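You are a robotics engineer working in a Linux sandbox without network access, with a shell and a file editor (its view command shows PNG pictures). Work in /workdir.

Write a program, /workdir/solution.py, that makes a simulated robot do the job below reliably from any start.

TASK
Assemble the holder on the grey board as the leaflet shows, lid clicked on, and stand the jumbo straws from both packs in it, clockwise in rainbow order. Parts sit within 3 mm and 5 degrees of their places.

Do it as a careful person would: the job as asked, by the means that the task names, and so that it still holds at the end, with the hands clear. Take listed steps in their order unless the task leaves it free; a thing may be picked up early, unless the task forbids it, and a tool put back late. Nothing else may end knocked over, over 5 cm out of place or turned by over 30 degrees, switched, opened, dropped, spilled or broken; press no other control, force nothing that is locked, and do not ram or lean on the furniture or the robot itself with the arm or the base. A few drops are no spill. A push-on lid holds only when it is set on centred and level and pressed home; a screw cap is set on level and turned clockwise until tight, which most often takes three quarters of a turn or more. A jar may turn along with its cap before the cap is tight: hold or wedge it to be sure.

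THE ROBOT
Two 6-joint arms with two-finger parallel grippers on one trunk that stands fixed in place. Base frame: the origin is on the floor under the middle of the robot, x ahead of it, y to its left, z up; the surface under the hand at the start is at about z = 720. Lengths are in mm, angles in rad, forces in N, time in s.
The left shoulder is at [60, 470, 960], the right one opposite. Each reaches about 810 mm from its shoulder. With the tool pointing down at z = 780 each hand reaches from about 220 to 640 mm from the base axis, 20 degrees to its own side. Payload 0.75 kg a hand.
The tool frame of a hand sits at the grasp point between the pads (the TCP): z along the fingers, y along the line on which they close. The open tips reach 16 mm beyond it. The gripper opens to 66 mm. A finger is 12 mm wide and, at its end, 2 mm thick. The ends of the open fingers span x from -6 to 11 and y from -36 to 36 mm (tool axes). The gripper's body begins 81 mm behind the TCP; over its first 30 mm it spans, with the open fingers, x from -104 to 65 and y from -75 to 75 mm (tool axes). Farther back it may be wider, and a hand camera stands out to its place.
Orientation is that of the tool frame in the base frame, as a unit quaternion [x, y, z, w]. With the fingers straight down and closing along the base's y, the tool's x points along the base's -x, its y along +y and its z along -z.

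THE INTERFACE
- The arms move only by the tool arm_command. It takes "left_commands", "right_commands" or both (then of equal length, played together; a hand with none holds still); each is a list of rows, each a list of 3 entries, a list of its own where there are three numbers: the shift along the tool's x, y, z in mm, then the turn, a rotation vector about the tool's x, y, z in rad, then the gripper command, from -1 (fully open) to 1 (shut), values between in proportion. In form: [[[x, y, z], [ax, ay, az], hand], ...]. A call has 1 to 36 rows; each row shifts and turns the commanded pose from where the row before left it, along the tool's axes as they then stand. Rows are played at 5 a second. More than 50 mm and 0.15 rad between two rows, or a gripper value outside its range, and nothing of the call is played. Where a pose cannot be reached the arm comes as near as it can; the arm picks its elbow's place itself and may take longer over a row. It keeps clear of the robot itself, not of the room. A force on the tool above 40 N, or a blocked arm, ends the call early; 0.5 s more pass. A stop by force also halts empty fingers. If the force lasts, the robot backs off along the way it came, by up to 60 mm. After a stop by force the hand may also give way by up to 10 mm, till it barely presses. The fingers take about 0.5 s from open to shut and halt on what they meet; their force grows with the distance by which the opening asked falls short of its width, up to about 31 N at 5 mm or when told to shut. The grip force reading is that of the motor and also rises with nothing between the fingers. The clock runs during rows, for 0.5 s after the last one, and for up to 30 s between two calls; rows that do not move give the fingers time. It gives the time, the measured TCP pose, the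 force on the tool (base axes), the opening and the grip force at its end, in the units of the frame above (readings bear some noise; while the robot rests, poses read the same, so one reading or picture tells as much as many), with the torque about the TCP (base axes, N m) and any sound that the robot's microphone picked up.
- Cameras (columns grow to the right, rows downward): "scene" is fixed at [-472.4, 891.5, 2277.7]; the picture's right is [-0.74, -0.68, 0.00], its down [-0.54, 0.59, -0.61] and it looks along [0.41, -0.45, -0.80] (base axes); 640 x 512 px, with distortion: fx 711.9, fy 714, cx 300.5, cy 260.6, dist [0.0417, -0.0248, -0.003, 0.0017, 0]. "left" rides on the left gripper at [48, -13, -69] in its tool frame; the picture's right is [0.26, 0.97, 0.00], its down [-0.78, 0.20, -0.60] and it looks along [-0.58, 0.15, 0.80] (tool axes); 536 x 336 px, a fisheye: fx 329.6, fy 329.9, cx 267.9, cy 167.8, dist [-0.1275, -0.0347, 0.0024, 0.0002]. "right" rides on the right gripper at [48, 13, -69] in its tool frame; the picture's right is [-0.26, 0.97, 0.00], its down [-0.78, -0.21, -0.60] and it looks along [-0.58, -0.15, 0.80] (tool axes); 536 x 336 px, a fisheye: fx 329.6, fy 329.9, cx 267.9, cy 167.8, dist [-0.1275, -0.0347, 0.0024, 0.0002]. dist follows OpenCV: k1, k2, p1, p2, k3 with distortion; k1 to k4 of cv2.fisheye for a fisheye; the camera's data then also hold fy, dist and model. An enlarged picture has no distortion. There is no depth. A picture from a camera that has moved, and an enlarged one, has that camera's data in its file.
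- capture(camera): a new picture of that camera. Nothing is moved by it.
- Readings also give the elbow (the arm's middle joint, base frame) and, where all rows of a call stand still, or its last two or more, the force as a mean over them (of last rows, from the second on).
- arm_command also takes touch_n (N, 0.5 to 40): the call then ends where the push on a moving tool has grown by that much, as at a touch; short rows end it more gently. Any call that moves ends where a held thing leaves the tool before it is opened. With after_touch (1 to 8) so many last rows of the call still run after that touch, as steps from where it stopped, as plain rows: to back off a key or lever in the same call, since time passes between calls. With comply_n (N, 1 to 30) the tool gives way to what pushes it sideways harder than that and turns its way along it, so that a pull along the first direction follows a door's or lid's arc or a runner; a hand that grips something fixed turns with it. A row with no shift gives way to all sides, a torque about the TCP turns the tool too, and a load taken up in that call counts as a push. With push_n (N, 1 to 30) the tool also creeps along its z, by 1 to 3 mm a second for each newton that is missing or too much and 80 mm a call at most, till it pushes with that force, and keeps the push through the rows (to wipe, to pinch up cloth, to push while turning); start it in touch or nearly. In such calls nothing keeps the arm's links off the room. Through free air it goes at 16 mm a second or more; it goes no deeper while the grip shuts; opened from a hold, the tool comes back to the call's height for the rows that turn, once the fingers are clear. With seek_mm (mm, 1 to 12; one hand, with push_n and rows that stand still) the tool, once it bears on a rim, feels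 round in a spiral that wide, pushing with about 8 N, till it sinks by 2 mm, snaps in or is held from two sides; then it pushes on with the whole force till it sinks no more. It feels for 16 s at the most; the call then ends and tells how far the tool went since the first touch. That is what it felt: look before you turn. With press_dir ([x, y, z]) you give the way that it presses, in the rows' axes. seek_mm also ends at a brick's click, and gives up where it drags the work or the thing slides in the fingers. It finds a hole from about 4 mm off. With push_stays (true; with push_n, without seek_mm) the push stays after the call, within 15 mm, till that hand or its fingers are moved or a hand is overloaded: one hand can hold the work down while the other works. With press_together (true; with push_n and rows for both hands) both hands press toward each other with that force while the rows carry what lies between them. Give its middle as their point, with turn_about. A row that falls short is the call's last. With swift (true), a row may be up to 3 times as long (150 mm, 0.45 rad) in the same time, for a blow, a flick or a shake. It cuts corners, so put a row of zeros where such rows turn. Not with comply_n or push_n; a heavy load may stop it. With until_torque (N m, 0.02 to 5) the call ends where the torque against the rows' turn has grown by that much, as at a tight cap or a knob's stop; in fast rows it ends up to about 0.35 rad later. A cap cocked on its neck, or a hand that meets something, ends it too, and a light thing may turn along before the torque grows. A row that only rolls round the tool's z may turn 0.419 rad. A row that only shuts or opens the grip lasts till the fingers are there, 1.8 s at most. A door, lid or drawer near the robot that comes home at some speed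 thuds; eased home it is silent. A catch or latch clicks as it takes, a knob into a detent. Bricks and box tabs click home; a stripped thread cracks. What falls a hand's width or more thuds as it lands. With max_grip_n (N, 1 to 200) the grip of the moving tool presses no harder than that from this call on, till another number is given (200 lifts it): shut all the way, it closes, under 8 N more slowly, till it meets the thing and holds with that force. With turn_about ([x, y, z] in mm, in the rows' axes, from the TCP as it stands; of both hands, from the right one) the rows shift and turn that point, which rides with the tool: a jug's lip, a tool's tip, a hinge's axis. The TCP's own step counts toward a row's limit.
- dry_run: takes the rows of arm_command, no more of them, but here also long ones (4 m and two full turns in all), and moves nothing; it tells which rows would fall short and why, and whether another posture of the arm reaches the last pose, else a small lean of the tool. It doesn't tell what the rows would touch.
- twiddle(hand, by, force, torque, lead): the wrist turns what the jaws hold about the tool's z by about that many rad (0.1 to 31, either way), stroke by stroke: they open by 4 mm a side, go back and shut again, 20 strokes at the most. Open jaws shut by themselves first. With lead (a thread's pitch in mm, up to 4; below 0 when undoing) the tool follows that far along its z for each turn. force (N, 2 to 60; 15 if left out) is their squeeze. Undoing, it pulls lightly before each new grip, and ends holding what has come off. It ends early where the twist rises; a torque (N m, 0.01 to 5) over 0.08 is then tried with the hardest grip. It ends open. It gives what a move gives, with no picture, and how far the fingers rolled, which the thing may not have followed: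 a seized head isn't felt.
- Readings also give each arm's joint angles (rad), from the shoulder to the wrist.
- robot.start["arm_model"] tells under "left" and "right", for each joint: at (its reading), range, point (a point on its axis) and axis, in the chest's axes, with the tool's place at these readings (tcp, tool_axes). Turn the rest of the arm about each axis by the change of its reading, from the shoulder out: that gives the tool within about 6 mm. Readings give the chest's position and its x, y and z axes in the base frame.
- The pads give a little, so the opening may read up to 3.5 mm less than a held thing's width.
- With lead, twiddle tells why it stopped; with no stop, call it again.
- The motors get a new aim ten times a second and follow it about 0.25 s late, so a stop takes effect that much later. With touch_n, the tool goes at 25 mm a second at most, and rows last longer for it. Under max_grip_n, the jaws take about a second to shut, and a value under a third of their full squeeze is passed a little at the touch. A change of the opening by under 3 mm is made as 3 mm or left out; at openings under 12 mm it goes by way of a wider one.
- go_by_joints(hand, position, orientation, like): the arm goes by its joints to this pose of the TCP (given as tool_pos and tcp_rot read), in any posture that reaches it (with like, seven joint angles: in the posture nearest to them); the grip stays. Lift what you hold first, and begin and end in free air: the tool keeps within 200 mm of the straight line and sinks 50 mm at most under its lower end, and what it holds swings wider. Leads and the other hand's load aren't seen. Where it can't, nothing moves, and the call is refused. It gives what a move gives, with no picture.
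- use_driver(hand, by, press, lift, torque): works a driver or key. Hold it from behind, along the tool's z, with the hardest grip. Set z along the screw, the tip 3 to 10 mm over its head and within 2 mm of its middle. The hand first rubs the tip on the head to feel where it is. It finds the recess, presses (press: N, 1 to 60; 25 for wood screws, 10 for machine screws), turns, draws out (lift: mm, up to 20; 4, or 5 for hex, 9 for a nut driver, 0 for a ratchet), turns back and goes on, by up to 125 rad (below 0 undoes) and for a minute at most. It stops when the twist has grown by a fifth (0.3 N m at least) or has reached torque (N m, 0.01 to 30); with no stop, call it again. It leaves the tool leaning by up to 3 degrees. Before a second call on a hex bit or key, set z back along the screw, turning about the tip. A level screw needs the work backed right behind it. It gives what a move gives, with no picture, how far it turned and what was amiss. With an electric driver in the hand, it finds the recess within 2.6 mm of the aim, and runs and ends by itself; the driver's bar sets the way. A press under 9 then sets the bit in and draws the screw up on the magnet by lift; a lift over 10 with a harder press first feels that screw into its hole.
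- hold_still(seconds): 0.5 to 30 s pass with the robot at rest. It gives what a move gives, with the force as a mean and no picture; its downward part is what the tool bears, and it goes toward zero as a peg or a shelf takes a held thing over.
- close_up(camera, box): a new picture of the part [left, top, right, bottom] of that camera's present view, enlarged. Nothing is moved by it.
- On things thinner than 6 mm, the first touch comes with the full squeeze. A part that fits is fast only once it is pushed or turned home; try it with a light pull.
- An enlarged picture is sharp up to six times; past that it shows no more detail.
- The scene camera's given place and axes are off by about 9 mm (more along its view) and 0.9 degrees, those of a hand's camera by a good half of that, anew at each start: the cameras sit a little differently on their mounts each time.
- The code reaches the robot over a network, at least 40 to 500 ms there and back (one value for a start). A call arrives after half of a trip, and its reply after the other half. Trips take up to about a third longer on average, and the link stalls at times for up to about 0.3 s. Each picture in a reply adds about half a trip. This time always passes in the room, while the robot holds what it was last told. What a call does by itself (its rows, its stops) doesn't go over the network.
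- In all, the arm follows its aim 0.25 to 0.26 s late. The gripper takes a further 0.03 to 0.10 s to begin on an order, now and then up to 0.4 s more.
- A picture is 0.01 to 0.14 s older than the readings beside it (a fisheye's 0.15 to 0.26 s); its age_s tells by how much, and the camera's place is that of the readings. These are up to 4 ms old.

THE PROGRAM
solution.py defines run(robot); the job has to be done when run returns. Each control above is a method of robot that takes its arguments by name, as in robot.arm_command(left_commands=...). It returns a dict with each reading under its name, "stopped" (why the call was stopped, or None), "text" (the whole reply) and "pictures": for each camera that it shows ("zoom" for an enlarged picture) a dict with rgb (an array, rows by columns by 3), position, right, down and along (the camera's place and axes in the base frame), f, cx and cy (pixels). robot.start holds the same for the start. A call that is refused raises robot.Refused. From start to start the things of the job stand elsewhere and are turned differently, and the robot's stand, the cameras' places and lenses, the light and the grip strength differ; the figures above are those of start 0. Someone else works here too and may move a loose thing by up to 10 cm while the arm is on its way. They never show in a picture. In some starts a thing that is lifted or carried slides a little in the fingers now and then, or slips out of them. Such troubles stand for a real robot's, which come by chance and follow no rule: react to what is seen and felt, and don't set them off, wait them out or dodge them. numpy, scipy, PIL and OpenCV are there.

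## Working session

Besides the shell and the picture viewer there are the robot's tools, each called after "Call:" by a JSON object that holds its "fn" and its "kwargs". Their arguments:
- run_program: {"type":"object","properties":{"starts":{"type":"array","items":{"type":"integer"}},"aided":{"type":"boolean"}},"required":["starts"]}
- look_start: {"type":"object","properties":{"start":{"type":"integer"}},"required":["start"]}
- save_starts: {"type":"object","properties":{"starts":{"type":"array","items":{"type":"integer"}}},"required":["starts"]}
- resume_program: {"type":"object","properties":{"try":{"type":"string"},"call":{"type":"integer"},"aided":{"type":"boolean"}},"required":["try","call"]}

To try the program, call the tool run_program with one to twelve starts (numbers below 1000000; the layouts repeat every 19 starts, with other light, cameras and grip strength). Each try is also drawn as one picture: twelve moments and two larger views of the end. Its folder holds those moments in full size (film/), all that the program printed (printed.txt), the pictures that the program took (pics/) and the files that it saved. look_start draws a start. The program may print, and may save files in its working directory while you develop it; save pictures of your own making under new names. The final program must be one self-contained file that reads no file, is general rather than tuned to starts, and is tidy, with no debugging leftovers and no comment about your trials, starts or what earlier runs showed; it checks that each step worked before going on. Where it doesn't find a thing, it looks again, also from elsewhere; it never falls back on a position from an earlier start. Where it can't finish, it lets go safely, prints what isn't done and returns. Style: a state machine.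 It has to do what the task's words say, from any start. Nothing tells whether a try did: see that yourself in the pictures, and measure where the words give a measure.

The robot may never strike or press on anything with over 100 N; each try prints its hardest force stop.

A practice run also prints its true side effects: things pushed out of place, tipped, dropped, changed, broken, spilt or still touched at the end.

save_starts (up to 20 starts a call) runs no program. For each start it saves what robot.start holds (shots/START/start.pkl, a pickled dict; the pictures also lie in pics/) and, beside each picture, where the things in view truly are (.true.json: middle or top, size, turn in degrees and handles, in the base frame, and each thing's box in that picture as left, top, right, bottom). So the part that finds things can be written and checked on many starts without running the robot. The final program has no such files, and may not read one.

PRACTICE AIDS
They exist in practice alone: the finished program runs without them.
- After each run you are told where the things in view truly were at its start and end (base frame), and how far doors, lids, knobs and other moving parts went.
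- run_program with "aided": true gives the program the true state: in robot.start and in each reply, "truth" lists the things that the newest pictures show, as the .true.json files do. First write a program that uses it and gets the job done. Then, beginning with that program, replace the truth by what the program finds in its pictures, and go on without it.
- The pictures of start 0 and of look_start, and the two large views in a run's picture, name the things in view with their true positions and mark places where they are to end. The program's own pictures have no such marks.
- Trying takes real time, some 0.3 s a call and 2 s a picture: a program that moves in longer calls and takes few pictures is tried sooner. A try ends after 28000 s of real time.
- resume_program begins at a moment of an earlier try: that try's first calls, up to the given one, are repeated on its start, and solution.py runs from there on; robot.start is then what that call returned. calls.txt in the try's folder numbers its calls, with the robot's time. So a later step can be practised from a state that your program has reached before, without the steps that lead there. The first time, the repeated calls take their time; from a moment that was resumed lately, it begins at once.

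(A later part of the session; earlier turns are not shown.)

View /tmp/m135.png

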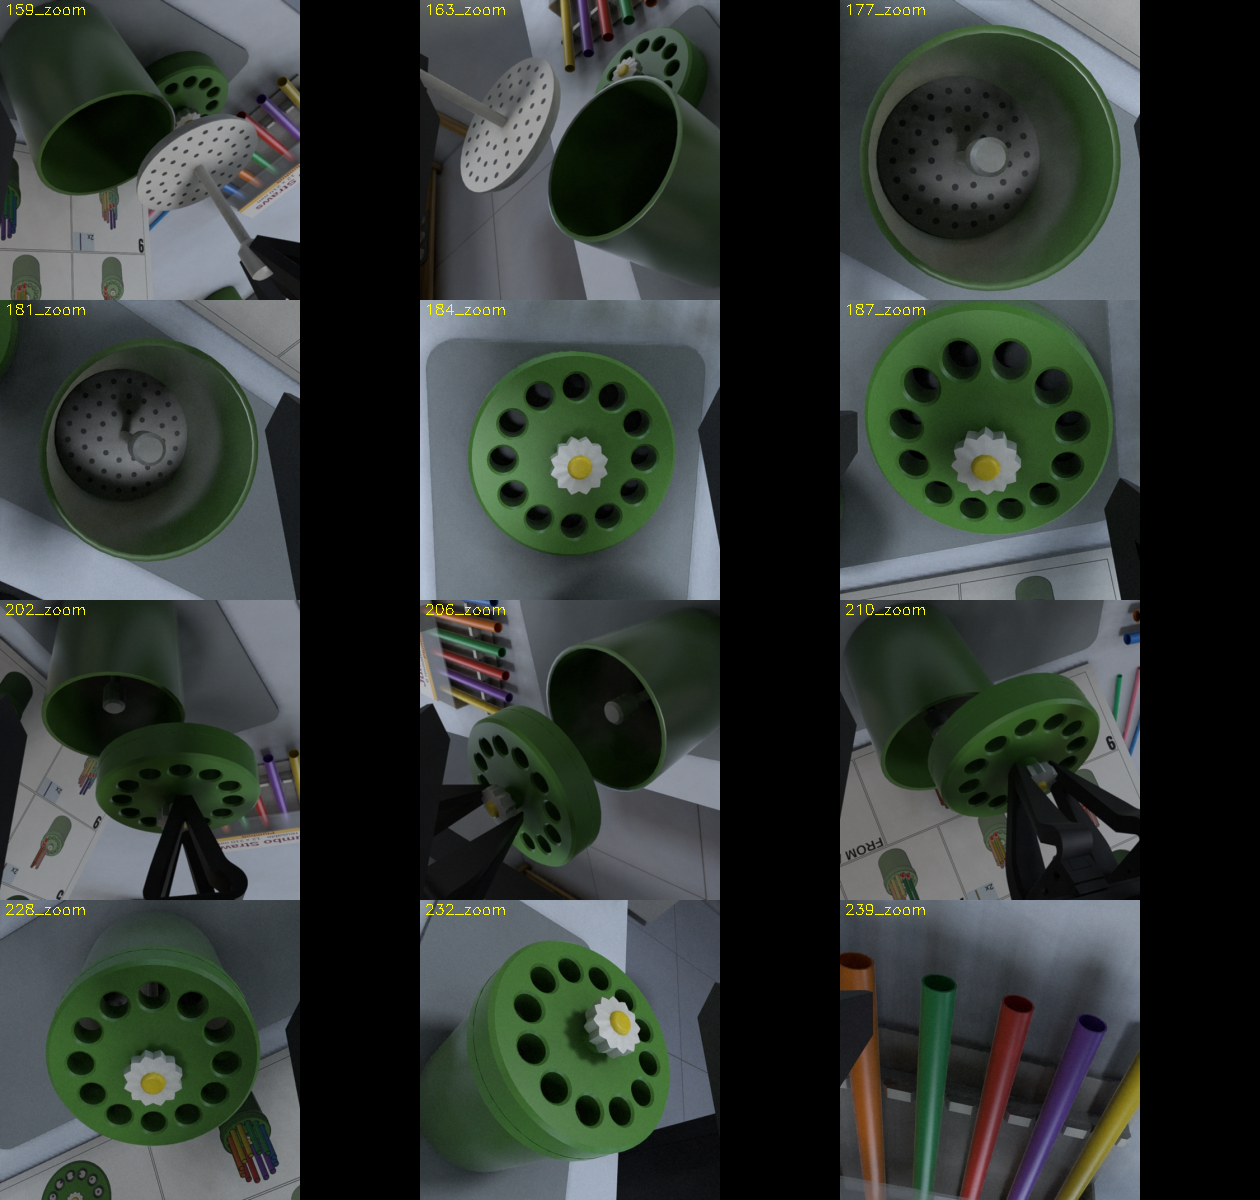

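View /tmp/ends.png

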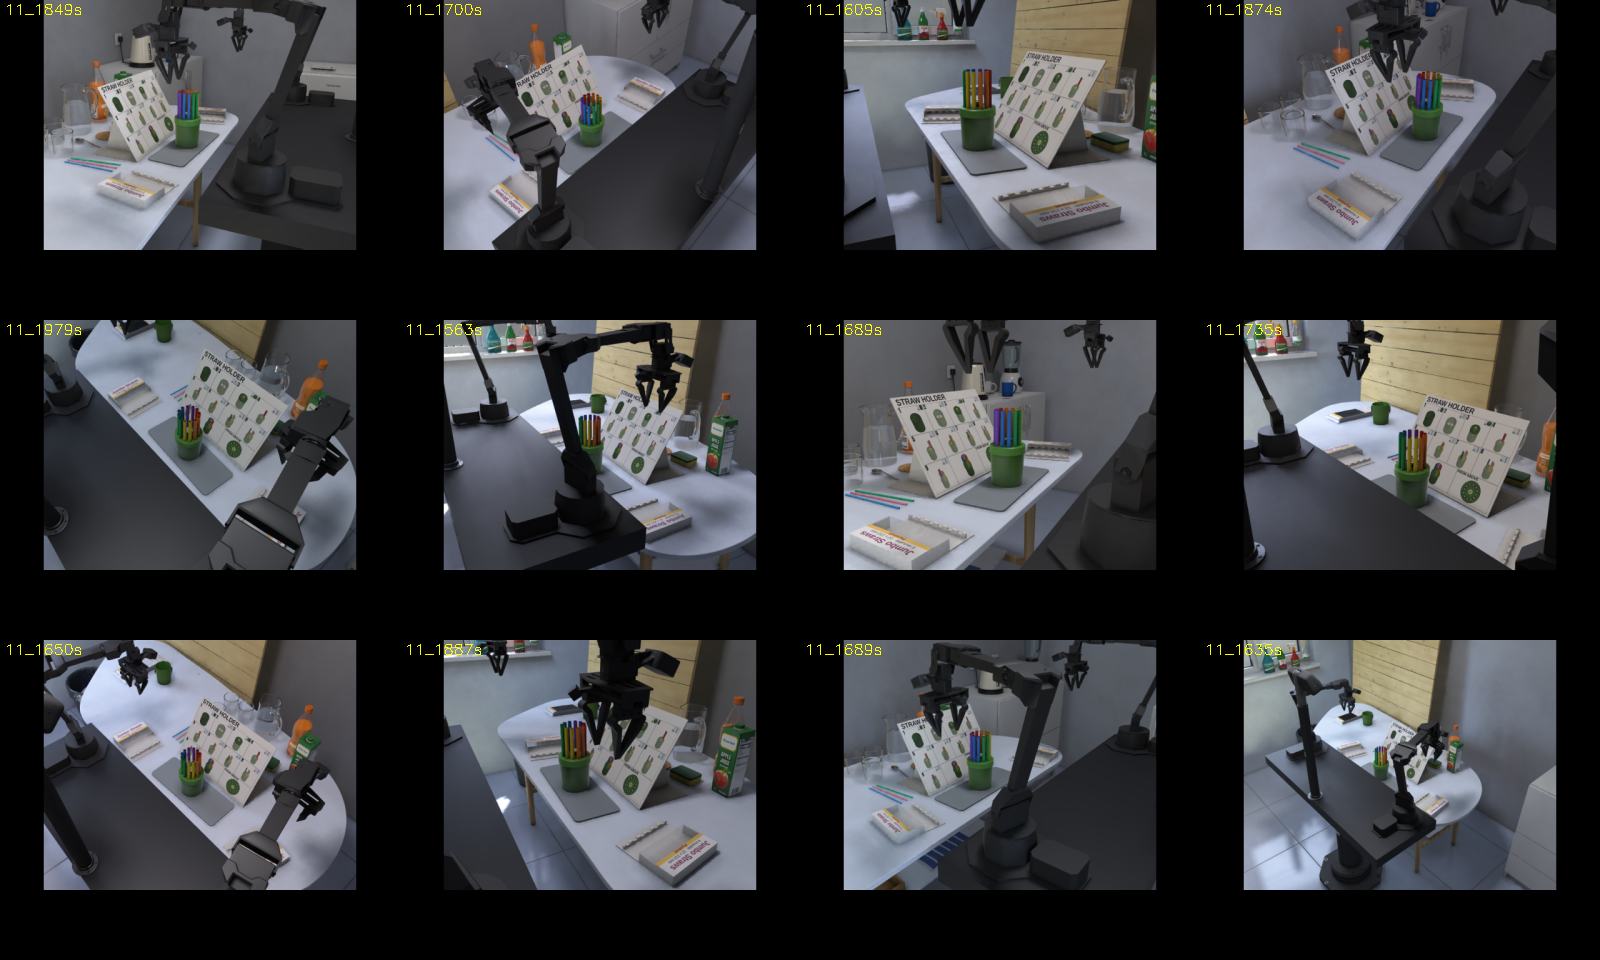

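```bash
cd /workdir && n=$(grep -n "or the holder has shifted" solution.py | cut -d: -f1); sed -n "$((n-32)),$((n+22))p" solution.py; cmp solution.py runs/041_start136/solution.py && echo same; cat runs/041_start*/printed.txt | sed -E 's/the [a-z]+ straw of the [a-z]+ pack/straw/' | sort | uniq -c
```

```text
        self.steer(seat, 2.0)
        lid.on_cup = True
        lid.T, arm.held = lid.at_rest(arm.tool() @ arm.hold), None
        while force < 34 and not lid.clicked:
            arm.press(3)
            force, lid.clicked = force + 3, bool(arm.heard)
        arm.press(-force)
        self.let_go(lid.width + 16, 50 * unit(UP - 0.7 * arm.tool()[:3, 2]))
        return self.check_lid

    def check_lid(self):
        """The lid has to have clicked, and to sit level at its full depth."""
        arm, lid = self.arm, self.lid
        lid.T = self.measure(arm, lid, LOOSE)
        lid.clicked |= "snap" in arm.heard
        if not lid.clicked:
            print("The lid has not clicked: taking it up again.")
            return self.pick_part
        if abs(lid.T[2, 3] - lid.seated) > 3 or lid.T[2, 2] < np.cos(np.radians(2)):
            raise Setback("the lid is not seen to sit level on the cup")
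        lid.T, self.cup.T, self.insert.T = lid.at_rest(lid.T), None, None
        return self.tick_off()

    def stand_straw(self):
        """Bring the tip over its hole, look once more, and let the straw down into the cup."""
        arm, straw, k = self.arm, self.part, self.next_hole()
        hole, marks = self.lid.hole(k), apply(self.lid.T, self.lid.marks)
        self.steer(hole + 8 * UP, 5.0, (1.0, 1.0, 2.5), 3)
        view = self.view_of(self.lid, np.r_[apply(arm.tool() @ arm.hold, straw.marks), marks])
        guess = arm.tool() @ arm.hold
        fit = view and straw.accept(Fit([view], straw.edges, guess, HELD, self.cover(straw), 3.0))
        if not fit or np.hypot(*(apply(fit.T, straw.tip) - apply(guess, straw.tip))[:2]) > 2.5:
            raise Setback(f"the {straw.name} or the holder has shifted")
        arm.hold = invert(arm.tool()) @ fit.T
        # Short steps down keep the joints' friction on one side, so that the tip stays on its line.
        for _ in range(3):
            for height, tries in ((6.0, 1), (4.2, 2), (2.4, 5)):
                arm.settle(hole + height * UP, apply(arm.hold, straw.tip), (0.7, 0.7, 1.3), tries)
            if np.hypot(*(apply(arm.tool() @ arm.hold, straw.tip) - hole)[:2]) < 1.7:
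                break
        self.steer(hole - 7 * UP, 2.0)
        miss = apply(arm.tool() @ arm.hold, straw.tip) - hole
        if miss[2] > -3 or np.abs(miss[:2]).max() > 3.5:
            raise Setback(f"the {straw.name} does not go into its hole")
        goal = self.lowest(hole + (STRAW_TOP + 20 - STRAW_LENGTH - hole[2]) * UP)
        for point in np.linspace(hole, goal, 3)[1:]:
            self.steer(point, 6.0, (2.0, 2.0, 4.0), 1)
        if not self.view_of(self.lid, marks):
            raise Setback("the holder is not seen under the straw")
        straw.hole, self.lid.straws[k] = k, straw.colour
        self.let_go(STRAW_OPENING, 40 * unit(UP - 0.7 * arm.tool()[:3, 2]))
        return self.check_straw

    def stands(self, view, k):
        """Whether the view shows the top of a straw of the right colour where it belongs over hole k."""
same
     12 Done.
      7 Setback: straw does not go into its hole
      4 Setback: straw or the holder has shifted
```

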